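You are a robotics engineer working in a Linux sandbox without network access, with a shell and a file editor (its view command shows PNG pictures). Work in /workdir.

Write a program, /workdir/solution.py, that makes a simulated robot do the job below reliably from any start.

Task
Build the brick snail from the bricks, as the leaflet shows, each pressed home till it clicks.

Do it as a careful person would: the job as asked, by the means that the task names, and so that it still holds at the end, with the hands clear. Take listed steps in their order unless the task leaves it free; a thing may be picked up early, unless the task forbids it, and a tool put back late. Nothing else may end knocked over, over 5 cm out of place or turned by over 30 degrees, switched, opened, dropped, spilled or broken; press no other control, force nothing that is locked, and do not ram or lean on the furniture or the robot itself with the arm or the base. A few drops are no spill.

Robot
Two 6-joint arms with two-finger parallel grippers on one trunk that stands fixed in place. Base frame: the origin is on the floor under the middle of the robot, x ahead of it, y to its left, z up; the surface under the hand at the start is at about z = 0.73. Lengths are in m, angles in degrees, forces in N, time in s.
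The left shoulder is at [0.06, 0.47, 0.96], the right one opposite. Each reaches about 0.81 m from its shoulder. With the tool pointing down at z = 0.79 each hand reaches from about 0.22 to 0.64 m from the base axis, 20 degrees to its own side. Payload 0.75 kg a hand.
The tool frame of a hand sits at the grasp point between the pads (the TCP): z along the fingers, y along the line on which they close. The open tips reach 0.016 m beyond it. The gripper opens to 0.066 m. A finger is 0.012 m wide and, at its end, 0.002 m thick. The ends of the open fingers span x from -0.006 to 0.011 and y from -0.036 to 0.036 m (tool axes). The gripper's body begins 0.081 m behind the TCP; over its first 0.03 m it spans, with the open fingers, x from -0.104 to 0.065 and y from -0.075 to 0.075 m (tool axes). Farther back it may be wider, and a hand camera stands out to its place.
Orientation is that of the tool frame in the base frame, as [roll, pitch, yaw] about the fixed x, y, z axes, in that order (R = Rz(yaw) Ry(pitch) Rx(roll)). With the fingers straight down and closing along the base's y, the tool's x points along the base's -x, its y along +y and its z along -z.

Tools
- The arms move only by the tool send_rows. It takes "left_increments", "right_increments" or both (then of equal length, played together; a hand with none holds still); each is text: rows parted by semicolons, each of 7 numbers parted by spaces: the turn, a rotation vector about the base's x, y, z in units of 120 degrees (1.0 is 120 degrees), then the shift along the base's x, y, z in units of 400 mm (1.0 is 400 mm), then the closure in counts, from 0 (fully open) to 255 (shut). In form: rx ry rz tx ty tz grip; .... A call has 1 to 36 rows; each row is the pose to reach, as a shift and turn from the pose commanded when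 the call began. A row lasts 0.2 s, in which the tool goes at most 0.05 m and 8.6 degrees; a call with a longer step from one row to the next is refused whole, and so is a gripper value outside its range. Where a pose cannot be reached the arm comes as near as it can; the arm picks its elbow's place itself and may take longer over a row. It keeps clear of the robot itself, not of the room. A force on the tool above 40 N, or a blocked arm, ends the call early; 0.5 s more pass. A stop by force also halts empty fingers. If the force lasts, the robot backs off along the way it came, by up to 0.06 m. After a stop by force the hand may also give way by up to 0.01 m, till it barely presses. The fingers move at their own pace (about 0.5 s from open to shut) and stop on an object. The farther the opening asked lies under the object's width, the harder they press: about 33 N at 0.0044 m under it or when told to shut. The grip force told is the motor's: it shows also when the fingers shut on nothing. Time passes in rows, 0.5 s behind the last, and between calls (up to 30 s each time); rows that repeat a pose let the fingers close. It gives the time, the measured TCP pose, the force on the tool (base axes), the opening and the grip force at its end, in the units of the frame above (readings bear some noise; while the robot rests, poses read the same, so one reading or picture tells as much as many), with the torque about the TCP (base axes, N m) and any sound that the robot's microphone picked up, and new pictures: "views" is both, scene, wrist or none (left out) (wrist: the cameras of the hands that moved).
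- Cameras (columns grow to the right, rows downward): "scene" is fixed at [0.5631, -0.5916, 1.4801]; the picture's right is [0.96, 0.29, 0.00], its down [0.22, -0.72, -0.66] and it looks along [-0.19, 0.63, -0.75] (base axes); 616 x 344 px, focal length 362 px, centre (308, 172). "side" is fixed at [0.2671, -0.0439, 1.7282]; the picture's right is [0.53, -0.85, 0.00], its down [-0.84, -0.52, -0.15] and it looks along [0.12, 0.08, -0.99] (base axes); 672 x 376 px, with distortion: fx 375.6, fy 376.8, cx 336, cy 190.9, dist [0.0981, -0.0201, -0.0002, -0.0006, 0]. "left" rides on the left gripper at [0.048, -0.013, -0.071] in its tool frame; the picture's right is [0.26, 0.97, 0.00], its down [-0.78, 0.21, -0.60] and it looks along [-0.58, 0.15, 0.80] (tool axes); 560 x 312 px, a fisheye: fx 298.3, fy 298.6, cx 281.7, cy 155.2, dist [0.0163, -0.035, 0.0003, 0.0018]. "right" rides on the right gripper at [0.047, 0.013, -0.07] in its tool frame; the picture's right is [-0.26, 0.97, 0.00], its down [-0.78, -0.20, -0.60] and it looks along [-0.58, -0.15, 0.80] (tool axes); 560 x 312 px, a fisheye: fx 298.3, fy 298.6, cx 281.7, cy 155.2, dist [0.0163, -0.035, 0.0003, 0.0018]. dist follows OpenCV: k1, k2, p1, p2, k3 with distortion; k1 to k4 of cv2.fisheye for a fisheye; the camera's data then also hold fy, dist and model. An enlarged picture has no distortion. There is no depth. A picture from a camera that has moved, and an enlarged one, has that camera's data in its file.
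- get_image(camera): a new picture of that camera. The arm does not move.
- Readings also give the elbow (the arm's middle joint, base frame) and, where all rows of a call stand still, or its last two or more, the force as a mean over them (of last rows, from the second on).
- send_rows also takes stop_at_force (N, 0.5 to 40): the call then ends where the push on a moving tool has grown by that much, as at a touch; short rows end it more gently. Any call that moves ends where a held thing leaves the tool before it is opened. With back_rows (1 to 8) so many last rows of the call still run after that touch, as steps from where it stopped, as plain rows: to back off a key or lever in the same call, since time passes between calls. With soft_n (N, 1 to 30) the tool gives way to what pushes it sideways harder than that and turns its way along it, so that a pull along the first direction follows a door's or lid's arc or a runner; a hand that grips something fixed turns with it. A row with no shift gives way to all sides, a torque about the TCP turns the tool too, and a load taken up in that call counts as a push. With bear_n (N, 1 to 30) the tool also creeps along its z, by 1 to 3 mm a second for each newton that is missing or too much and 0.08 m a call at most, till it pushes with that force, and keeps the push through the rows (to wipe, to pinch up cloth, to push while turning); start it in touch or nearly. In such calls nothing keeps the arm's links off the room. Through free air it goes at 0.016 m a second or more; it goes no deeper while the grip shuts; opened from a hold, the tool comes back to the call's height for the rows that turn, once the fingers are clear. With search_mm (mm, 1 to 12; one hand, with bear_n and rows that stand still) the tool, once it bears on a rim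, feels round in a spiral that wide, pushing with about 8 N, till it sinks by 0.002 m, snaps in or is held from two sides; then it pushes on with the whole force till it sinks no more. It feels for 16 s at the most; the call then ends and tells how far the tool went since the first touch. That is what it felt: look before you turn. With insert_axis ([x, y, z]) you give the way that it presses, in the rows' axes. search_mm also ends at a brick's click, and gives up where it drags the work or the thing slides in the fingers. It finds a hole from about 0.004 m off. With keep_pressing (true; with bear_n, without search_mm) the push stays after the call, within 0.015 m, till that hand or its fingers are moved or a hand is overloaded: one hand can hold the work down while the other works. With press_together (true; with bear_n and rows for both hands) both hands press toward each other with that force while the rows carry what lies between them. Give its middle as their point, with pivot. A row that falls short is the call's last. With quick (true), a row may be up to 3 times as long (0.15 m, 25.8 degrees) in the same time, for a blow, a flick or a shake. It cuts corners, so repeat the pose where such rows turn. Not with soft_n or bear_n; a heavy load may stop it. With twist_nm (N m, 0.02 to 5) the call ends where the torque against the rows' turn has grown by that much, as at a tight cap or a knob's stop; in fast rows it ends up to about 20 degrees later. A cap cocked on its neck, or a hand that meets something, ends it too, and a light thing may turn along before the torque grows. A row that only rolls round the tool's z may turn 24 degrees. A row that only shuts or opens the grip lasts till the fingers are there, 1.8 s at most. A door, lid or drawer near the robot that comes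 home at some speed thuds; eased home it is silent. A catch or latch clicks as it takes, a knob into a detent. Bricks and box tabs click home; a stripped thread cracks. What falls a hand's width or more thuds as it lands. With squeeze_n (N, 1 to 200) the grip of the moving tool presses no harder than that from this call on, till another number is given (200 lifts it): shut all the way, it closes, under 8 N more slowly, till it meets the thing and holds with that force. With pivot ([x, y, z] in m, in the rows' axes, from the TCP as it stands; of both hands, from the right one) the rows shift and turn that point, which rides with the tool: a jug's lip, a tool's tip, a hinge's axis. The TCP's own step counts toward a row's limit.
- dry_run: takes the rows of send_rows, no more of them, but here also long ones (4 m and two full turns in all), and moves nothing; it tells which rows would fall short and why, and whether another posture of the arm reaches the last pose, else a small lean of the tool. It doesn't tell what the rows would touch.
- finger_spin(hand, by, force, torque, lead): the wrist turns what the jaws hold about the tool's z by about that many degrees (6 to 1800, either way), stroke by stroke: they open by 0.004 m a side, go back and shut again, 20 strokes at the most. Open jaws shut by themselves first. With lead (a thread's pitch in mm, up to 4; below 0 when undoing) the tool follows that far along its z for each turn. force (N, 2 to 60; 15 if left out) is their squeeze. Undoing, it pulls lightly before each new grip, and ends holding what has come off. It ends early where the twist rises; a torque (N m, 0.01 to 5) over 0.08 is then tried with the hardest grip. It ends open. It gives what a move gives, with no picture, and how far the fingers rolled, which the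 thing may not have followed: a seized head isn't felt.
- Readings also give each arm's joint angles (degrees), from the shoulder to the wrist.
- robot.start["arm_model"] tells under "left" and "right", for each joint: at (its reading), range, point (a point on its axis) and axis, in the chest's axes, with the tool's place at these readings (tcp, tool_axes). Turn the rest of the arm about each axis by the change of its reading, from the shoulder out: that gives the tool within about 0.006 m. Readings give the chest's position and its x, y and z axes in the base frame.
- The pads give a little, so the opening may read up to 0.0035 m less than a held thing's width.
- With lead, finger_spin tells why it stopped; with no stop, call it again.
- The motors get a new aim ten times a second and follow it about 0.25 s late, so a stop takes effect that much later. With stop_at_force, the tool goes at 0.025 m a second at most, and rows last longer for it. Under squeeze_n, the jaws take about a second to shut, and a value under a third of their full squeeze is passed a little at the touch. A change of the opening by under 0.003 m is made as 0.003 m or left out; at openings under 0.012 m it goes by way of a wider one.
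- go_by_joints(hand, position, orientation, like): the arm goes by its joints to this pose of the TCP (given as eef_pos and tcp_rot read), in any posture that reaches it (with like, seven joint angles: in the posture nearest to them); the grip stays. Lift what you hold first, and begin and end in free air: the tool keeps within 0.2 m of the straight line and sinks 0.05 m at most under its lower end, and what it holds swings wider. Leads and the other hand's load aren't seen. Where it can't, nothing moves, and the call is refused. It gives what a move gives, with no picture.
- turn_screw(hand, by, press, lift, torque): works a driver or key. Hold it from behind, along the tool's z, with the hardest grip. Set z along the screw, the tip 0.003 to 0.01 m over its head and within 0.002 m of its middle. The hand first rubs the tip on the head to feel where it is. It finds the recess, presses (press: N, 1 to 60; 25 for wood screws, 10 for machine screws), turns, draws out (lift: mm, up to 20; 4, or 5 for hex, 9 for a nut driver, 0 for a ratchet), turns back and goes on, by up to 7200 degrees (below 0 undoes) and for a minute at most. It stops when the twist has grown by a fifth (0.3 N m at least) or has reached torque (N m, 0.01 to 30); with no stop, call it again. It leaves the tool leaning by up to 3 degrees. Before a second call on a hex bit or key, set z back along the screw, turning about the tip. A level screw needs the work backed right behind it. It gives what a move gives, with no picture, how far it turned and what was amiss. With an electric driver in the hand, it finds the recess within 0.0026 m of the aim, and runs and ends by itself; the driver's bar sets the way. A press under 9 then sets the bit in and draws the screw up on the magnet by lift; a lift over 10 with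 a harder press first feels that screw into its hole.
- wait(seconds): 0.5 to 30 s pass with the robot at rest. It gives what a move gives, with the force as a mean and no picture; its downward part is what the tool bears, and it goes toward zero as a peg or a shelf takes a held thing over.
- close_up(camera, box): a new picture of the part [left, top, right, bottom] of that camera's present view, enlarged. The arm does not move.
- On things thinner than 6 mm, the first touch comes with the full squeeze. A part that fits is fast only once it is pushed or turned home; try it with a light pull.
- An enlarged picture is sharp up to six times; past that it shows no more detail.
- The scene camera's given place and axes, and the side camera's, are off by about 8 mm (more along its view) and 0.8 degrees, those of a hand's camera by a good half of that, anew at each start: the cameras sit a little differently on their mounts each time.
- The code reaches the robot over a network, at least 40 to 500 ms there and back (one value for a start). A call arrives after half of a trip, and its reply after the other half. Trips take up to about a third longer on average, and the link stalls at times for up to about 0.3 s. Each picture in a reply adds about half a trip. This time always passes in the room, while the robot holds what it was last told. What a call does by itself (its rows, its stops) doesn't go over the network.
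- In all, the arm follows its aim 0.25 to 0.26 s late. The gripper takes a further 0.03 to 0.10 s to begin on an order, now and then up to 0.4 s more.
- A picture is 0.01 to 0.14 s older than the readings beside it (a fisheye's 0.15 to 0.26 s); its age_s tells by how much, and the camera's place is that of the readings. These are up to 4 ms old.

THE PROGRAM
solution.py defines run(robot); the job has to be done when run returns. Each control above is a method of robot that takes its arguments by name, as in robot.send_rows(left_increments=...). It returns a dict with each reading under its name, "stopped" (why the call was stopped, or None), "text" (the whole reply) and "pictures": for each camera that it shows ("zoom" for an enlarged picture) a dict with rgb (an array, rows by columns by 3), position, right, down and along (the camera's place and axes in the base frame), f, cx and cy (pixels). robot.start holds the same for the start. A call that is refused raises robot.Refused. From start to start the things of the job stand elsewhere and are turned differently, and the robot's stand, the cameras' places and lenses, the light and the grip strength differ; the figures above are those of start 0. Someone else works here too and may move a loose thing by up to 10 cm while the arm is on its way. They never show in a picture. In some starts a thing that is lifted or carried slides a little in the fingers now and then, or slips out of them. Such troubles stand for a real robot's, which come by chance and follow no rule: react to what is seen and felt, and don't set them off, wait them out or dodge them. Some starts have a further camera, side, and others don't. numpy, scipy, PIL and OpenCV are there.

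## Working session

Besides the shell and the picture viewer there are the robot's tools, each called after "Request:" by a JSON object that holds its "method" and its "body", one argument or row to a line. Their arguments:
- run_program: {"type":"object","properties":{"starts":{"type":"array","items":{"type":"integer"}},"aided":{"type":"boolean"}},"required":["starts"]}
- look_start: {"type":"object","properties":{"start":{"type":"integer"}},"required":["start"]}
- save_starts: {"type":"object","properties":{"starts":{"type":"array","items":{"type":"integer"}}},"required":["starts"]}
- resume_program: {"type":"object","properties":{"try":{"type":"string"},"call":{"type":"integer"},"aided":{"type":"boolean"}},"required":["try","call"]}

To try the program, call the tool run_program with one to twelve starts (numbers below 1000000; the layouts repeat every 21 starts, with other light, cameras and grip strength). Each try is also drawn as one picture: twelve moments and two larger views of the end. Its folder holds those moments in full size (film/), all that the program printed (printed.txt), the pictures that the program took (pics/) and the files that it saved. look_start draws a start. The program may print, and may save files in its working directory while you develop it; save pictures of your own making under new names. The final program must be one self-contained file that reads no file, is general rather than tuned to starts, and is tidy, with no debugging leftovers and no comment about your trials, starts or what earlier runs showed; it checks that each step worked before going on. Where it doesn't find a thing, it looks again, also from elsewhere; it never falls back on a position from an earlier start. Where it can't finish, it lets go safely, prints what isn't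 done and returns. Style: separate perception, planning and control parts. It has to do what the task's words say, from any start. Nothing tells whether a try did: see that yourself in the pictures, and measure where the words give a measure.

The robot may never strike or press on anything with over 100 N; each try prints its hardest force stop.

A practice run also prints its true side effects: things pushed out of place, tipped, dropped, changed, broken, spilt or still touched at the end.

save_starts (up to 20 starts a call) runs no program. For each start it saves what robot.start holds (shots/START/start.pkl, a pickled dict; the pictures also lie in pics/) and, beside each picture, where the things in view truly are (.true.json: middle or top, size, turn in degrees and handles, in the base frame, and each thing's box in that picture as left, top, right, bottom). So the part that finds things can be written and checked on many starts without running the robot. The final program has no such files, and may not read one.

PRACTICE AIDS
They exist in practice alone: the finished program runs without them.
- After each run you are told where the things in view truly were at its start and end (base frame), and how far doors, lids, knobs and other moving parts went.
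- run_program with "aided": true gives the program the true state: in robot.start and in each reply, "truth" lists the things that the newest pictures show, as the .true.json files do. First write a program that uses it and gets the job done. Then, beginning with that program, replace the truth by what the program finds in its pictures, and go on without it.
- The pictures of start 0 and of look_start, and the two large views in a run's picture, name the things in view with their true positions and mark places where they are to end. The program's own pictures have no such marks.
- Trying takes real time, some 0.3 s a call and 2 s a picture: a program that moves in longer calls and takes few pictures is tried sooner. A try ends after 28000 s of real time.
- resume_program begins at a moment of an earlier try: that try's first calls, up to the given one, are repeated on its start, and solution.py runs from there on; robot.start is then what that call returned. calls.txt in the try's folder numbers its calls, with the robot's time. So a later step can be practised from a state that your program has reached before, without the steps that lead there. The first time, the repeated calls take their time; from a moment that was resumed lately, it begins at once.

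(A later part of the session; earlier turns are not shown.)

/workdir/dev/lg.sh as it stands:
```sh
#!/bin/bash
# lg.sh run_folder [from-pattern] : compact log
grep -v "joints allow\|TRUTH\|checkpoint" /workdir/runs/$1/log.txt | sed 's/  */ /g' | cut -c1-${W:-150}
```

```bash
cd /workdir && cat src/g_plans.py
```

```text
# ======================================================================================
# Planning: grasps, free spots and the plate's place.
# ======================================================================================

DOWN = pose(turn((0, np.pi, 0)))
GRIP_DEPTH = 11.5 * MM
STUD_SPAN = PITCH + 2 * STUD_OUTER
FULL_OPENING = 66 * MM
PICK_REACH, SEAT_REACH = 0.59, 0.56
AMPLE, SCANT = 7 * MM, 1.5 * MM
RISKY = 4.5
JOINT_MARGINS = np.array([14, 1.5, 8, 14, 14, 14]) * DEG

Column = namedtuple("Column", "pose half top")
Grasp = namedtuple("Grasp", "cost tool opening")
Relay = namedtuple("Relay", "chain grasp target")
Drag = namedtuple("Drag", "chain tool move")


def column_of(kind, frame):
    """The upright box that a part takes up."""
    corners = apply(frame, np.r_[kind.corners, kind.studs])
    across = unit(max(frame[:2, :3].T, key=norm))
    footprint = flat_pose(0, 0, 0, np.arctan2(across[1], across[0]))
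    inside = apply(inverse(footprint), corners)
    low, high = inside.min(0), inside.max(0)
    return Column(footprint @ shift(*(low + high)[:2] / 2), (high - low)[:2] / 2, high[2])


def level_gaps(points, column):
    outside = np.abs(apply(inverse(column.pose), points)[..., :2]) - column.half
    return np.linalg.norm(np.maximum(outside, 0), axis=-1) + np.minimum(outside.max(-1), 0)


def clearance(points, columns):
    """How near the points come to the columns. Height above a column counts as room."""
    return min([np.maximum(level_gaps(points, c), 2 * (points[..., 2] - c.top)).min() for c in columns], default=1.0)


def hand_points(opening):
    """Points on the fingers, the camera and the front of the gripper's body, in the tool's frame."""
    finger = [(share * (6 + 0.34 * min(h, 56)), side * (2.5 + 0.43 * min(h, 56)), 16 - h)
              for h in (0, 4, 8, 12, 18, 26, 36, 46, 56, 66, 76) for share in (-1, -0.5, 0, 0.5, 1) for side in (0, 1)]
    body = [(x, y, -81) for x in (-65, -32, 0, 32, 65) for y in (-75, -50, -25, 0, 25, 50, 75)]
    body += [(x, y, -81) for x in (-104, -85) for y in (-20, 20)] + [(x, y, -62) for x in (40, 60) for y in (-25, 0, 25)]
    return np.concatenate([*on_fingers(MM * np.array(finger), opening), MM * np.array(body)])


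class Layout:
    """What is known of the things on the table.

    `doubted` are poses where a brick was looked for in vain, `foiled` are tool poses where a grasp went wrong.
    """

    def __init__(self):
        self.ground = self.plate = None
        self.loose, self.built = [], []
        self.doubted, self.foiled = [], []

    def take_in(self, census):
        """Notes where things are now. The ends of a bare plate keep their names."""
        plate = census.plate
        if self.plate and not self.built:
            plate = max((plate @ twin for twin in PLATE.twins()), key=lambda twin: twin[:3, 0] @ self.plate.pose[:3, 0])
        self.plate, self.loose, self.ground = Piece("green", PLATE, plate), census.loose, census.ground

    def model(self):
        return PLATE.alone + [(brick.kind, brick.pose) for brick in self.built]

    def missing(self):
        return [place for place in LEAFLET if place not in self.built]

    def without(self, piece):
        other = copy.copy(self)
        other.loose = [loose for loose in self.loose if loose is not piece]
        return other

    def columns(self, but=(), near=None, within=0.2):
        parts = [(piece.kind, piece.pose) for piece in self.loose + [self.plate] if piece not in but]
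        parts += [(brick.kind, self.plate.pose @ brick.pose) for brick in self.built]
        return [column_of(kind, at) for kind, at in parts if near is None or apart(at, near) < within + kind.half[0]]


def within_reach(chain, tool, reach=PICK_REACH):
    q = chain.solve(tool)
    spare = np.minimum(q - chain.limits[:, 0], chain.limits[:, 1] - q)
    return chain.stretch(tool) < reach and (spare > JOINT_MARGINS).all() and q[4] > 16 * DEG


def holds(kind, for_building):
    """Ways to take an upright part: (cost, the tool's pose in the part's frame, width between the pads)."""
    if kind is PLATE:
        places = [(i * PITCH, j * PITCH) for i in range(-5, 6) for j in (-2, 0, 2)]
        for (x, y), quarter, lean in itertools.product(places, range(4), (0, -15, 15, -25, 25)):
            tips = flat_pose(x, y, PLATE_HEIGHT + 1 * MM, quarter * np.pi / 2) @ pose(turn((0, lean * DEG, 0)))
            yield 8 * np.hypot(x, y) + abs(lean) / 15, tips @ shift(z=FINGER_TIP) @ DOWN, STUD_SPAN
        return
    crosswise = kind is TWO or (kind is THREE and not for_building)
    yaws = range(0, 360, 15 if kind is ROUND else 90 if crosswise else 180)
    leans = [(0, 0)] if for_building else itertools.product(range(-40, 41, 5), (0, -10, 10))
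    for yaw, (lean, sideways) in itertools.product(yaws, leans):
        length, width = kind.half if yaw % 180 == 0 else kind.half[::-1]
        spare = min(max(length - 16 * MM, 0), 6 * MM if for_building else np.inf)
        for along in {0, -spare, spare}:
            depth = GRIP_DEPTH if for_building else 10 * MM if sideways else 8 * MM + abs(lean) * 0.08 * MM
            tips = shift(-3 * MM if kind is SLOPE else 0) @ flat_pose(0, 0, depth, yaw * DEG) @ shift(along)
            tool = tips @ pose(turn((0, lean * DEG, 0)) @ turn((sideways * DEG, 0, 0))) @ shift(z=FINGER_TIP) @ DOWN
            cost = (lean / 25) ** 2 + abs(sideways) / 4 + 40 * abs(along)
            yield cost, tool, 2 * width + abs(sideways) * 0.2 * MM


def rate_hold(chain, layout, tool, width, columns, margins=(8 * MM, 5 * MM, 3 * MM)):
    """The cost of bringing the open hand to this pose, and the best opening for it."""
    outward = unit((tool[:3, 3] - chain.shoulder)[:2])
    if tool[:2, 2] @ outward < -0.1 or not within_reach(chain, tool):
        return np.inf, 0.0
    safety, opening = -1.0, 0.0
    for margin in margins:
        trial = min(width + 2 * margin, FULL_OPENING)
        points = apply(tool, hand_points(trial))
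        room = min(clearance(points, columns), (trial - width) / 2, 3 * (points[:, 2].min() - TABLE - 3 * MM))
        safety, opening = max((safety, opening), (room, trial))
        if room >= margin - 1e-6:
            break
    if safety < SCANT:
        return np.inf, 0.0
    squeeze = max(AMPLE - safety, 0) / (3 * MM)
    brush = max(AMPLE - layout.ground.gap(apply(tool, hand_points(opening))).min(), 0) / (6 * MM)
    strain = max(chain.stretch(tool) - 0.55, 0) / 0.04
    repeats = sum(apart(tool, other) < 20 * MM and norm(difference(tool, other)[3:]) < 12 * DEG for other in layout.foiled)
    return squeeze ** 2 + brush ** 2 + strain ** 2 + 3 * repeats + abs(chain.solve(tool)[5]) / 8, opening


def grasps(chain, layout, piece, for_building=False):
    """All ways in which this arm can take a piece, the best first."""
    columns = layout.columns([piece], piece.pose)
    margins = (2.4 * MM,) if piece.kind is PLATE else (8 * MM, 5 * MM, 3 * MM)
    found = []
    for cost, hold, width in sorted(holds(piece.kind, for_building), key=lambda option: option[0]):
        if found and cost > found[0].cost + 2 and piece.kind is not PLATE:
            break
        extra, opening = rate_hold(chain, layout, piece.pose @ hold, width, columns, margins)
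        if extra < np.inf:
            found = sorted(found + [Grasp(cost + extra, hold, opening)], key=lambda grasp: grasp.cost)
    return found


def seatings(chain, layout, place, hold):
    """The poses, in the plate's frame, in which a brick so held can be set on its place, with costs, the best first."""
    found = []
    for twin in place.kind.twins(24):
        target = place.pose @ twin
        closing = (target @ hold)[:3, 1]
        across_the_wall = abs(closing[0 if place.kind is ROUND else 1]) > 0.99
        tool = layout.plate.pose @ target @ hold
        if across_the_wall and within_reach(chain, tool):
            found.append((abs(chain.solve(tool)[5]) / 8 + 100 * apart(target @ hold, shift(*footing(place))), target))
    return sorted(found, key=lambda option: option[0])


def building_grasp(chain, layout, piece, place):
    """The best grasp with which the piece can go straight to its place, if there is a good one."""
    options = [grasp._replace(cost=grasp.cost + cost) for grasp in grasps(chain, layout, piece, for_building=True)
               for cost, _ in seatings(chain, layout, place, grasp.tool)]
    return min(options, key=lambda grasp: grasp.cost, default=None)


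def free_spots(chain, builder, layout, piece, keep_off=()):
    """Spots where the building arm can take a brick up again, the best first, with their costs.

    The building arm itself keeps the patch that both arms reach free, as far as it can.
    """
    spots = layout.ground.spots(18 * MM + norm(piece.kind.half))
    span = np.linalg.norm(spots[:, :2] - builder.shoulder[:2], axis=1)
    room = np.min([level_gaps(spots, column) for column in layout.columns([piece]) + list(keep_off)], axis=0)
    room -= norm(piece.kind.half)
    costs = (np.maximum(30 * MM - room, 0) / (10 * MM)) ** 2 + (np.maximum(span - 0.53, 0) / 0.03) ** 2
    costs += 4 * np.linalg.norm(spots[:, :2] - piece.pose[:2, 3], axis=1)
    if chain is builder:
        costs += 0.7 * (np.linalg.norm(spots[:, :2] - builder.shoulder[:2] * (1, -1), axis=1) < PICK_REACH + 0.04)
    good = np.flatnonzero((room > 8 * MM) & (span < PICK_REACH - 0.02) & (span > 0.25) & (layout.ground.gap(spots) > 60 * MM))
    return [(costs[k], spots[k]) for k in good[np.argsort(costs[good])]]


def best_put_down(chain, builder, layout, piece, hold, opening, keep_off=()):
    """Where this arm best sets down a brick that it holds so: (cost, the brick's pose or None)."""
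    best = np.inf, None
    for cost, spot in free_spots(chain, builder, layout, piece, keep_off):
        if cost > best[0]:
            break
        if norm((spot - chain.shoulder)[:2]) > PICK_REACH + chain.tool * norm(hold[:2, 2]) + 0.02:
            continue
        columns = layout.columns([piece], shift(*spot))
        for yaw in range(0, 360, 20):
            target = flat_pose(*spot, yaw * DEG)
            extra, _ = rate_hold(chain, layout, target @ hold, opening - 10 * MM, columns, (5 * MM,))
            if cost + extra < best[0]:
                again = holds(piece.kind, for_building=True)
                extra += min(c + rate_hold(builder, layout, target @ h, w, columns)[0] for c, h, w in again)
                best = min(best, (cost + extra, target), key=lambda option: option[0])
    return best


def plan_relay(chains, builder, layout, piece, keep_off=()):
    """How a brick is best carried to a free spot, or None."""
    best = np.inf, None
    for chain in chains:
        tried = set()
        for grasp in grasps(chain, layout, piece):
            lean = round(norm(grasp.tool[:2, 2]), 1)
            if grasp.cost < min(best[0], RISKY) and lean not in tried:
                tried.add(lean)
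                cost, target = best_put_down(chain, builder, layout, piece, grasp.tool, grasp.opening, keep_off)
                best = min(best, (grasp.cost + cost, Relay(chain, grasp, target)), key=lambda option: option[0])
    return best[1]


def plan_making_way(chains, builder, layout, piece, keep_off=()):
    """Another brick that keeps this one from being relayed and can be moved, and where that one must not go."""
    for other in sorted(layout.without(piece).loose, key=lambda other: apart(other.pose, piece.pose)):
        relay = plan_relay(chains, builder, layout.without(other), piece, keep_off)
        if relay:
            needed = [Column(at, piece.kind.half + 15 * MM, TABLE) for at in (piece.pose, relay.target)] + list(keep_off)
            if plan_relay(chains, builder, layout, other, needed):
                return other, needed
    return None


def touches(chain, piece):
    """Poses, in a brick's frame, in which the shut fingers rest between its studs, with costs, the best first."""
    studs, found = piece.kind.studs, []
    gaps = [studs.mean(0)] if len(studs) <= 4 else [studs[k:k + 4].mean(0) for k in range(0, len(studs) - 2, 2)]
    outward = yaw_of(inverse(piece.pose)) + np.arctan2(*(piece.pose[:3, 3] - chain.shoulder)[1::-1])
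    for gap, lean in itertools.product(gaps, np.arange(0, 41, 5) * DEG):
        tips = flat_pose(*gap[:2], piece.kind.height, outward) @ pose(turn((0, -lean, 0))) @ shift(5 * MM * np.sin(lean))
        tool = raised(tips, 3 * MM * np.sin(lean)) @ shift(z=FINGER_TIP) @ DOWN
        if within_reach(chain, piece.pose @ tool):
            found.append(((lean / (25 * DEG)) ** 2 + (max(chain.stretch(piece.pose @ tool) - 0.55, 0) / 0.03) ** 2, tool))
    return sorted(found, key=lambda option: option[0])


def plan_drag(chains, layout, piece):
    """How a brick that cannot be gripped where it lies is best drawn over the table by the finger ends, or None."""
    columns, others = layout.columns([piece], piece.pose), layout.without(piece)
    outline = apply(piece.pose, piece.kind.point[~piece.kind.on_stud][::4])
    best = np.inf, None
    for chain in chains if piece.kind is not ROUND else ():
        for cost, tool in touches(chain, piece)[:1]:
            for length, angle in itertools.product(np.arange(30, 100, 20) * MM, np.arange(0, 360, 20) * DEG):
                move = length * np.array([np.cos(angle), np.sin(angle), 0])
                path = outline + np.linspace(0, move, 8)[:, None]
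                room = min(clearance(path * (1, 1, 0), columns), layout.ground.room(path[-1]).min())
                now = min(clearance(outline * (1, 1, 0), columns), 12 * MM)
                if room >= now - 0.1 * MM and within_reach(chain, shift(*move) @ piece.pose @ tool):
                    moved = Piece(piece.colour, piece.kind, shift(*move) @ piece.pose)
                    then = min((grasp.cost for arm in chains for grasp in grasps(arm, others, moved)[:1]), default=np.inf)
                    total = cost + 10 * length + then if then < RISKY else np.inf
                    best = min(best, (total, Drag(chain, tool, move)), key=lambda option: option[0])
    return best[1]


def farthest_seat(chain, plate, places):
    """The longest stretch that the arm needs for these places, with the plate at this pose."""
    return max(chain.stretch(plate @ place.pose @ shift(z=GRIP_DEPTH + FINGER_TIP + 10 * MM) @ DOWN) for place in places)


def sweep(start, goal):
    """Columns over the ground that the plate covers on its way."""
    step = difference(goal, start)
    return [Column(nudged(start, share * step), PLATE.half, TABLE + PLATE_HEIGHT) for share in np.linspace(0, 1, 6)]


def in_the_way(layout, goal):
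    path = sweep(layout.plate.pose, goal)
    outlines = [apply(piece.pose, piece.kind.corners) for piece in layout.loose]
    return [piece for piece, corners in zip(layout.loose, outlines)
            if min(level_gaps(corners, column).min() for column in path) < 12 * MM]


def plan_site(chains, layout):
    """The arm that builds, and the plate's pose now and for building; a bare plate has no front or back."""
    options = []
    ticks = np.arange(-14, 15) * 15 * MM
    outline = PLATE.point[~PLATE.on_stud][::8]
    for chain, twin in itertools.product(chains, [np.eye(4)] if layout.built else PLATE.twins()):
        start = layout.plate.pose @ twin
        out_of_reach = sum(apart(piece.pose, shift(*chain.shoulder)) > PICK_REACH - 0.02 for piece in layout.loose)
        if farthest_seat(chain, start, layout.missing()) < SEAT_REACH:
            options.append((0.3 * out_of_reach, chain, start, start))
        for yaw in np.arange(-60, 61, 15) * DEG:
            turned = nudged(start, np.r_[0, 0, 0, UP * yaw])
            wrists = np.array([(turned @ place.pose)[:3, 3] for place in layout.missing()])
            wrists += UP * (GRIP_DEPTH + FINGER_TIP + 10 * MM + chain.tool) - chain.shoulder
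            moves = np.array(list(itertools.product(ticks, ticks, [0])))
            spans = np.linalg.norm(wrists + moves[:, None], axis=2).max(1)
            on_table = layout.ground.room(apply(turned, outline) + moves[:, None]).min(1) > 12 * MM
            for move in moves[on_table & (spans < SEAT_REACH - 0.012) & (spans > SEAT_REACH - 0.06)]:
                options.append((0.3 * out_of_reach + 1 + 12 * norm(move) + abs(yaw), chain, start, shift(*move) @ turned))
    best = np.inf, None
    for cost, chain, start, goal in sorted(options, key=lambda option: option[0]):
        if cost > best[0]:
            break
        if goal is not start:
            cost += len(in_the_way(layout, goal @ inverse(start) @ layout.plate.pose))
            if layout.ground.gap(apply(goal, outline)).min() < 30 * MM:
                continue
        best = min(best, (cost, (chain, start, goal)), key=lambda option: option[0])
    return best[1]


def passing_height(chain, layout, start, goal, points):
    """The height at which the TCP takes these points of the hand and its load clear over all on the way."""
    postures = np.linspace(chain.solve(start), chain.solve(goal), 13)
    relative = np.concatenate([points @ chain.forward(q)[:3, :3].T for q in postures])
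    radius = np.linalg.norm(relative[:, :2], axis=1)
    path = np.linspace(start[:3, 3], goal[:3, 3], 40)
    height = TABLE + BRICK_HEIGHT + STUD_HEIGHT - relative[:, 2].min()
    obstacles = [(level_gaps(path, column), column.top) for column in layout.columns()]
    for gaps, top in obstacles + [(layout.ground.gap(path * (1, 1, 0)), Ground.TALL)]:
        near = radius > gaps.min() - 20 * MM
        if near.any():
            height = max(height, top - relative[near, 2].min())
    return height + 14 * MM


def open_side(layout, place):
    """The direction, in the plate's frame, that leads away from a place's neighbours in its layer."""
    offsets = [place.pose[:3, 3] - brick.pose[:3, 3] for brick in layout.built]
    beside = [offset for offset in offsets if abs(offset[2]) < 1 * MM]
    return unit(min(beside, key=norm)) if beside else np.array([1.0, 0, 0])
```

```bash
cd /workdir && W=200 dev/lg.sh 028_start4 | grep -n "=====\|SETBACK\|SET \|RELAY\|DRAG\|PICK\|STOP\|HANGS\|TOP\|MEND\|SURVEY\|TEXT\|SITE" | head -80
```

```text
9: SURVEY 15 15 14 of 14 True ['0.83', '0.77', '0.78', '0.77', '0.76', '0.74', '0.74', '0.67', '0.68', '0.74', '0.66', '0.66', '0.64', '0.72', '0.75']
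12:===== yellow 2x4 brick
13:SITE [0.06 0.47 0.96] [ 0.0 30.0 0.0 | 0.0 0.0 0.0]
42:PICK yellow 2x4 brick [0.281 0.2 ] 0.28 0.0476
65: SET yellow 2x4 brick attempts 1 heard: click
72:===== yellow 2x4 brick
81:RELAY yellow 2x4 brick [ 0.462 -0.186] right 1.56 0.0476 lean [-0.5 0. ]
99:PICK yellow 2x4 brick [0.283 0.176] 0.22 0.0476
122: SET yellow 2x4 brick attempts 1 heard: click
129:===== yellow 2x2 slope
131:RELAY yellow 2x2 slope [ 0.554 -0.212] right 1.15 0.0476 lean [-0.423 0. ]
150: TEXT right hand out of reach, approached as far as the arm can: row 3 (row 3: the arm would meet the robot's body; short by 0.012 m and 0.0 degrees)
151: STOPPED None [-3.5, -9.7, 3.1] [-0.4 1.951 -2.577 1.538 -0.575 -1.212] [ 0. -2.075 -0.421 -0.17 -2.885 0.006]
152:SETBACK the right arm was stopped: it cannot reach that far
157: TEXT right hand out of reach, approached as far as the arm can: row 1 (row 1: the arm would meet the robot's body; short by 0.016 m and 3.0 degrees)
158: STOPPED None [-0.4, -3.0, 1.9] [ 0.321 2.14 -2.668 0.069 -4.39 -0.411] [ 0. -1.954 0.049 -0.17 -1.006 0.006]
159:SETBACK the right arm was stopped: it cannot reach that far
164: TEXT right hand out of reach, approached as far as the arm can: row 1 (row 1: the arm would meet the robot's body; short by 0.004 m and 1.0 degrees)
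165: STOPPED None [-2.1, -10.3, 4.8] [ 0.338 1.14 -0.311 -2.388 -4.739 1.909] [ 0. -1.814 -0.194 -0.17 -2.544 0.006]
166:SETBACK the right arm was stopped: it cannot reach that far
169: TEXT right hand out of reach, approached as far as the arm can: row 9 (row 9: the arm would meet the robot's body; short by 0.004 m and 0.0 degrees)
170: STOPPED None [-0.1, -0.6, 1.9] [-0.531 -1.223 -0.727 1.795 -2.212 -1.372] [ 0. -1.854 0.249 -0.17 -0.318 0.006]
171:SETBACK the right arm was stopped: it cannot reach that far
176: TEXT right hand out of reach, approached as far as the arm can: row 1 (row 1: the arm would meet the robot's body; short by 0.004 m and 0.0 degrees)
177: STOPPED None [-0.9, -4.0, 1.9] [ 0.168 1.711 -1.887 0.581 -2.295 -0.966] [ 0. -1.99 -0.022 -0.17 -1.238 0.006]
178:SETBACK the right arm was stopped: it cannot reach that far
183: TEXT right hand out of reach, approached as far as the arm can: row 1 (row 1: the arm would meet the robot's body; short by 0.006 m and 1.0 degrees)
184: STOPPED None [-2.4, -10.9, 4.3] [ 0.386 1.066 -0.148 -2.41 -5.17 1.708] [ 0. -1.893 -0.276 -0.17 -2.652 0.006]
185:SETBACK the right arm was stopped: it cannot reach that far
190: TEXT right hand out of reach, approached as far as the arm can: row 1 (row 1: the arm would meet the robot's body; short by 0.014 m and 3.0 degrees)
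191: STOPPED None [0.4, -0.2, 6.0] [ 0.161 2.124 -1.968 -0.556 -5.308 0.504] [ 0. -1.263 0.721 -0.17 0.241 0.006]
```

```bash
cd /workdir && W=220 dev/lg.sh 028_start4 | sed -n 129,160p; cat runs/028_start4/calls.txt | tail -30 | cut -c1-250
```

```text
===== yellow 2x2 slope
 go [ 1.9 -3.2 -0.5 | 0.2 -0.4 -0.5] t 239 w 0.0659 [4.64, -1.11, 0.29] sync [0.841 0.112 1.404]
RELAY yellow 2x2 slope [ 0.554 -0.212] right 1.15 0.0476 lean [-0.423 0. ]
 go [ 0.1 2.4 -0.6 | 0.0 0.4 -0.2] t 244 w 0.0476 [-3.75, -2.84, 1.63] sync [-0.348 -0.795 -0.494]
 sight slope 2 rise 0 0.72 0.82 n158 [ 8.2 -2.5 0.0 | -2.7 0.9 -0.3]
 pic 19 locate
 go [ -0.5 0.8 -0.6 | -0.1 0.2 0.1] t 246 w 0.0476 [-4.31, -3.02, 1.52] sync [-0.753 -0.213 -1.232]
 sight slope 2 rise 0 0.61 0.81 n158 [ 0.2 0.6 1.9 | 0.7 -0.2 1.2]
 pic 20 locate
 go [ -1.5 0.6 1.0 | -0.3 0.2 0.1] t 248 w 0.0476 [2.23, 1.98, 0.34] sync [-0.026 -0.011 1.178]
 go [ -0.9 -0.1 -1.5 | -0.3 0.3 0.2] t 250 w 0.0476 [5.88, 4.66, -3.66] sync [0.739 0.006 2.17 ]
 go [ 0.9 0.8 -0.0 | 0.0 0.1 0.2] t 252 w 0.0476 [-4.95, -2.88, 1.92] sync [-0.691 -0.455 -1.324]
 go [ -2.4 -0.6 -2.8 | -0.6 0.7 -0.2] t 254 w 0.0476 [-3.61, -2.59, 2.25] sync [-0.34 -0.966 -0.129]
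 go [ -1.5 0.7 0.1 | -0.2 0.4 0.1] t 255 w 0.0476 [4.85, 4.08, -3.76] sync [ 0.577 -0.067 2.084]
 go [ -2.6 -0.1 -0.5 | -0.3 0.7 -0.0] t 257 w 0.0476 [-4.02, -3.12, 2.07] sync [-0.863 -0.387 -0.728]
 shut 0.0304 28.9
 go [ -1.1 -0.5 0.8 | -0.2 0.4 0.1] t 260 w 0.0304 [5.55, 4.28, -3.42] sync [0.559 0.062 2.32 ]
 held 0.70 n124 [ -0.9 -0.7 0.0 | 0.9 -0.2 0.7]
 to [0.268 0.158]
 go [ -1.1 -2.6 -4.4 | -0.8 -0.2 0.2] t 266 w 0.0304 [-2.21, -6.15, 1.92] sync [-0.799 -0.296 -1.512]
 held 0.60 n124 [ -0.1 -0.1 0.1 | 0.7 -1.2 0.2]
 TEXT right hand out of reach, approached as far as the arm can: row 3 (row 3: the arm would meet the robot's body; short by 0.012 m and 0.0 degrees)
 STOPPED None [-3.5, -9.7, 3.1] [-0.4 1.951 -2.577 1.538 -0.575 -1.212] [ 0. -2.075 -0.421 -0.17 -2.885 0.006]
SETBACK the right arm was stopped: it cannot reach that far
 go [ -2.0 -11.1 -14.9 | -3.2 1.4 -0.1] t 271 w 0.0304 [3.8, 11.58, -3.8] sync [2.011 0.591 5.619]
 to [0.268 0.158]
 go [ -3.2 -13.6 -15.5 | -3.5 1.4 -0.0] t 273 w 0.0304 [-0.85, -3.01, 2.02] sync [-0.224 0.547 1.421]
 held 0.57 n124 [ -0.2 -0.1 0.1 | 0.1 -0.5 -0.1]
 TEXT right hand out of reach, approached as far as the arm can: row 1 (row 1: the arm would meet the robot's body; short by 0.016 m and 3.0 degrees)
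 STOPPED None [-0.4, -3.0, 1.9] [ 0.321 2.14 -2.668 0.069 -4.39 -0.411] [ 0. -1.954 0.049 -0.17 -1.006 0.006]
SETBACK the right arm was stopped: it cannot reach that far
 go [ -2.7 -6.0 -10.9 | -1.8 0.8 -0.1] t 276 w 0.0304 [2.27, 6.44, -3.61] sync [1.563 0.36 2.723]
127 257.0 s send_rows
128 258.6 s send_rows
129 260.4 s send_rows
130 260.7 s close_up
131 266.3 s send_rows
132 266.6 s close_up
133 268.9 s send_rows
134 270.8 s send_rows
135 273.2 s send_rows
136 273.5 s close_up
137 274.7 s send_rows
138 276.5 s send_rows
139 279.5 s send_rows
140 279.8 s close_up
141 281.0 s send_rows
142 282.8 s send_rows
143 285.4 s send_rows
144 287.3 s send_rows
145 289.7 s send_rows
146 290.0 s close_up
147 291.2 s send_rows
148 293.0 s send_rows
149 296.0 s send_rows
150 296.3 s close_up
151 297.5 s send_rows
152 299.3 s send_rows
153 301.9 s send_rows
154 302.2 s close_up
155 303.4 s send_rows
156 309.0 s send_rows
```

View /workdir/runs/028_start4/film.png

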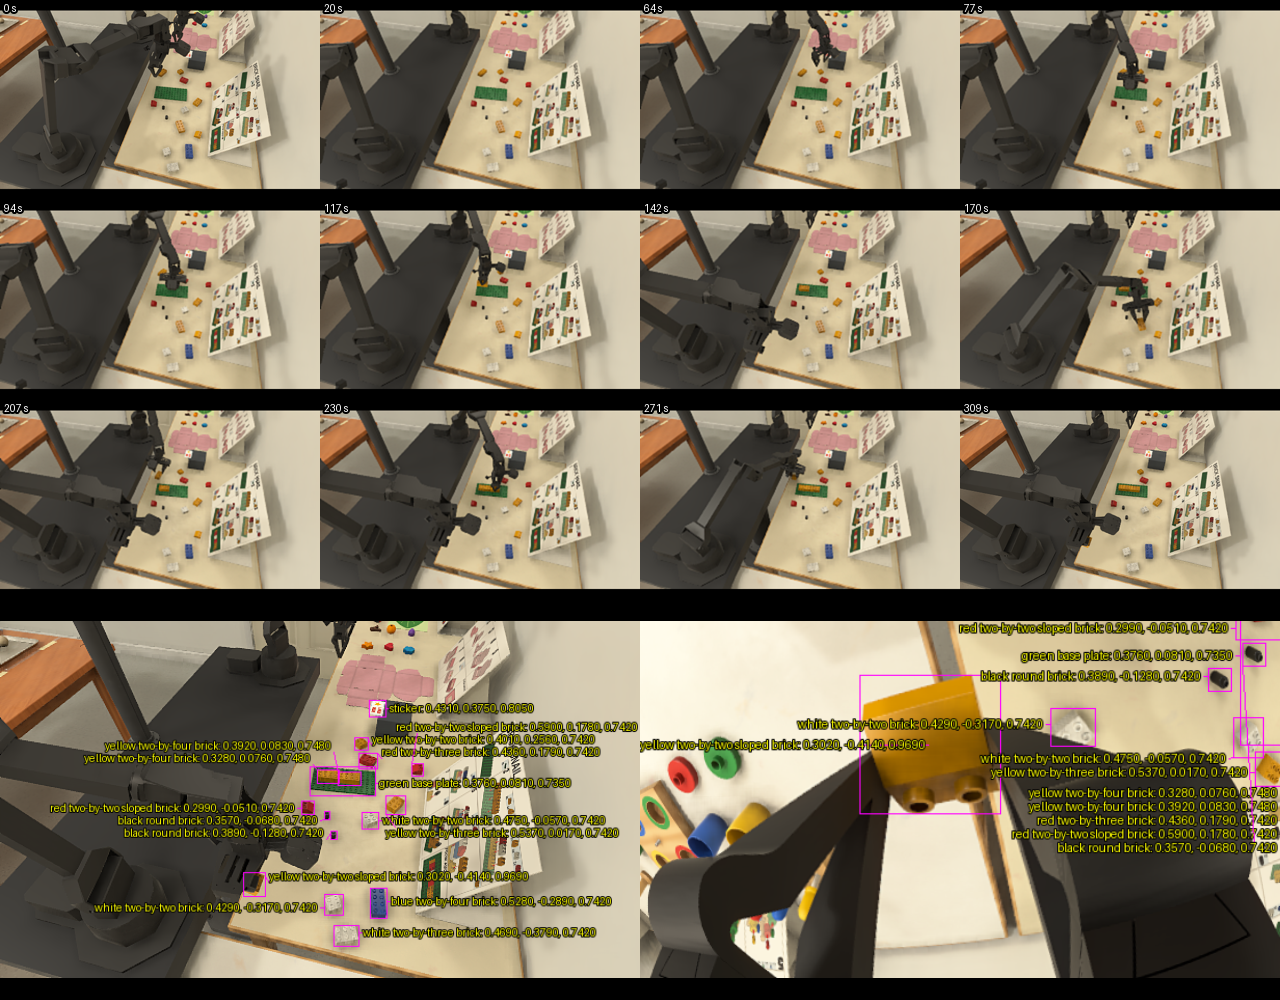

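```bash
cd /workdir && for s in 6 10 ; do echo "#### $s"; W=210 dev/lg.sh 028_start$s | grep -n "=====\|SETBACK\|SET \|RELAY\|DRAG\|PICK\|STOP\|HANGS\|TOP\|MEND\|SURVEY\|TEXT\|SITE\| to \[" | head -70; done
```

```text
#### 6
9: SURVEY 14 14 13 of 14 True ['0.82', '0.78', '0.77', '0.80', '0.74', '0.78', '0.78', '0.75', '0.71', '0.70', '0.69', '0.79', '0.77', '0.59']
13: SURVEY 15 15 14 of 14 True ['0.67', '0.71', '0.68', '0.67', '0.69', '0.61', '0.63', '0.72', '0.69', '0.64', '0.70', '0.63', '0.70', '0.64', '0.55']
16:===== yellow 2x4 brick
17:SITE [ 0.06 -0.47 0.96] [ -30.0 -15.0 0.0 | 0.0 0.0 0.0]
46:PICK yellow 2x4 brick [ 0.509 -0.179] 0.28 0.0476
75: SET yellow 2x4 brick attempts 1 heard: click
82:===== yellow 2x4 brick
91:RELAY yellow 2x4 brick [0.546 0.168] left 0.50 0.0476 lean [-0.259 0. ]
103: to [ 0.236 -0.114]
104: TEXT left hand out of reach, approached as far as the arm can: row 18 (row 18: the arm would meet the robot's body; short by 0.015 m and 0.0 degrees)
105: STOPPED None [0.8, 2.3, 2.5] [ 0.373 0.608 -0.062 0.432 -1.642 0.108] [-0.084 -1.534 -0.107 0.596 -0.48 -0.416]
106:SETBACK the left arm was stopped: it cannot reach that far
108: to [ 0.236 -0.114]
109: TEXT left hand out of reach, approached as far as the arm can: row 1 (row 1: the arm would meet the robot's body; short by 0.004 m and 0.0 degrees)
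110: STOPPED None [-0.4, 2.5, 3.4] [ 0.118 1.118 0.602 0.39 -4.632 -0.219] [-0.084 -1.518 -0.075 0.596 -0.91 -0.416]
111:SETBACK the left arm was stopped: it cannot reach that far
113: to [ 0.236 -0.114]
114: TEXT left hand out of reach, approached as far as the arm can: row 2 (row 2: the arm would meet the robot's body; short by 0.011 m and 1.0 degrees)
115: STOPPED None [-0.1, -0.5, 1.7] [-0.107 1.738 1.057 0.546 -8.151 -1.046] [-0.084 -1.687 0.047 0.596 -0.106 -0.416]
116:SETBACK the left arm was stopped: it cannot reach that far
118: to [ 0.236 -0.114]
119: TEXT left hand out of reach, approached as far as the arm can: row 2 (row 2: the arm would meet the robot's body; short by 0.033 m and 4.0 degrees)
120: STOPPED None [0.9, 1.1, 3.4] [-0.281 2.534 0.28 0.531 -8.147 -0.916] [-0.084 -1.512 0.003 0.596 -0.288 -0.416]
121:SETBACK the left arm was stopped: it cannot reach that far
123: to [ 0.236 -0.114]
124: TEXT left hand out of reach, approached as far as the arm can: row 2 (row 2: the arm would meet the robot's body; short by 0.011 m and 2.0 degrees)
125: STOPPED None [0.2, 3.9, 2.7] [ -0.195 1.409 2.102 0.689 -10.106 -0.627] [-0.084 -1.762 -0.333 0.596 -1.457 -0.416]
126:SETBACK the left arm was stopped: it cannot reach that far
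128: to [ 0.236 -0.114]
129: TEXT left hand out of reach, approached as far as the arm can: row 2 (row 2: the arm would meet the robot's body; short by 0.015 m and 2.0 degrees)
130: STOPPED None [-0.3, 4.2, 2.4] [ -0.275 1.693 2.709 0.708 -13.605 -0.654] [-0.084 -1.766 -0.331 0.596 -1.286 -0.416]
131:SETBACK the left arm was stopped: it cannot reach that far
133: to [ 0.236 -0.114]
134: TEXT left hand out of reach, approached as far as the arm can: row 3 (row 3: the arm would meet the robot's body; short by 0.022 m and 5.0 degrees)
135: STOPPED None [0.4, -1.5, 1.6] [ -0.019 2.324 1.999 0.556 -16.748 -0.71 ] [-0.084 -1.693 0.07 0.596 0.375 -0.416]
#### 10
9: SURVEY 15 15 14 of 14 True ['0.79', '0.77', '0.69', '0.75', '0.71', '0.69', '0.70', '0.74', '0.76', '0.76', '0.79', '0.70', '0.71', '0.74', '0.71']
12:===== yellow 2x4 brick
13:SITE [ 0.06 -0.47 0.96] [ 0.0 0.0 0.0 | 0.0 0.0 0.0]
21:PICK yellow 2x4 brick [ 0.275 -0.291] 0.29 0.0476
49: SET yellow 2x4 brick attempts 2 heard: click
56:===== yellow 2x4 brick
57:RELAY yellow 2x4 brick [0.504 0.08 ] right 3.29 0.0476 lean [0.574 0. ]
92:SETBACK the fingers do not get down to the yellow 2x4 brick
99: SURVEY 14 14 13 of 13 True ['0.79', '0.77', '0.69', '0.74', '0.72', '0.69', '0.74', '0.79', '0.75', '0.76', '0.71', '0.70', '0.75', '0.71']
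102:===== yellow 2x4 brick
104:RELAY yellow 2x4 brick [0.504 0.08 ] right 3.50 0.0476 lean [ 0.574 -0. ]
130: to [ 0.3 -0.242]
135:PICK yellow 2x4 brick [ 0.305 -0.239] 0.12 0.0476
166: SET yellow 2x4 brick attempts 2 
176:===== yellow 2x2 slope
177:PICK yellow 2x2 slope [ 0.462 -0.108] 0.51 0.0476
205: SET yellow 2x2 slope attempts 2 heard: click
212:===== red 2x3 brick
213:RELAY red 2x3 brick [0.317 0.123] right 1.46 0.0636 lean [0. 0.423]
227: to [ 0.46 -0.114]
232:PICK red 2x3 brick [ 0.461 -0.113] 0.26 0.0476
262: SET red 2x3 brick attempts 2 heard: click
269:===== white 2x3 brick
270:PICK white 2x3 brick [ 0.534 -0.244] 0.26 0.0476
293: SET white 2x3 brick attempts 1 heard: click
300:===== yellow 2x2 brick
301:RELAY yellow 2x2 brick [ 0.533 -0.028] right 1.84 0.0476 lean [0.423 0. ]
322:SETBACK the fingers do not get down to the yellow 2x2 brick
329: SURVEY 10 10 9 of 9 True ['0.74', '0.69', '0.74', '0.75', '0.76', '0.79', '0.70', '0.76', '0.74', '0.70']
332:===== yellow 2x2 brick
334:RELAY yellow 2x2 brick [ 0.533 -0.028] right 1.97 0.0476 lean [ 0.423 -0. ]
346: to [ 0.46 -0.13]
351:PICK yellow 2x2 brick [ 0.463 -0.128] 0.12 0.0476
379: SET yellow 2x2 brick attempts 2 heard: click
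386:===== blue 2x4 brick
387:PICK blue 2x4 brick [ 0.391 -0.229] 0.19 0.0476
393:SETBACK the blue 2x4 brick is not where it was seen
400: SURVEY 9 9 8 of 8 True ['0.72', '0.69', '0.74', '0.73', '0.76', '0.79', '0.70', '0.73', '0.71']
403:===== blue 2x4 brick
405:PICK blue 2x4 brick [ 0.472 -0.195] 0.19 0.0476
440: SET blue 2x4 brick attempts 3 heard: click
447:===== white 2x2 brick
448:PICK white 2x2 brick [ 0.458 -0.272] 0.10 0.0476
471: SET white 2x2 brick attempts 1 heard: click
478:===== red 2x2 slope
479:PICK red 2x2 slope [ 0.528 -0.116] 1.61 0.0476
526:SETBACK the fingers do not get down to the red 2x2 slope
533: SURVEY 7 7 6 of 6 True ['0.73', '0.69', '0.79', '0.76', '0.70', '0.74', '0.71']
536:===== red 2x2 slope
538:PICK red 2x2 slope [ 0.528 -0.116] 1.65 0.0476
570: SET red 2x2 slope attempts 2 heard: click
577:===== white 2x2 brick
586:RELAY white 2x2 brick [0.395 0.323] left 0.13 0.0476 lean [0. 0.]
598: to [0.252 0.046]
604:PICK white 2x2 brick [0.254 0.043] 0.16 0.0476
631: SET white 2x2 brick attempts 1 heard: click
638:===== red 2x2 slope
640:RELAY red 2x2 slope [0.503 0.169] left 0.17 0.0476 lean [0. 0.]
664: to [0.252 0.046]
670:PICK red 2x2 slope [0.252 0.044] 0.46 0.0476
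676:SETBACK the red 2x2 slope is not where it was seen
684: SURVEY 5 5 4 of 4 True ['0.73', '0.69', '0.72', '0.73', '0.71']
692: SURVEY 8 8 4 of 4 True ['0.64', '0.76', '0.77', '0.60', '0.71', '0.74', '0.72', '0.77']
700: SURVEY 1 8 4 of 4 True ['0.62']
707: SURVEY 3 8 4 of 4 True ['0.41', '0.63', '0.54']
712: SURVEY 2 8 4 of 4 True ['0.60', '0.75']
721: SURVEY 3 8 4 of 4 True ['0.79', '0.71', '0.79']
726: SURVEY 1 8 4 of 4 True ['0.68']
736: SURVEY 0 8 4 of 4 True []
741: SURVEY 2 8 4 of 4 True ['0.51', '0.60']
```

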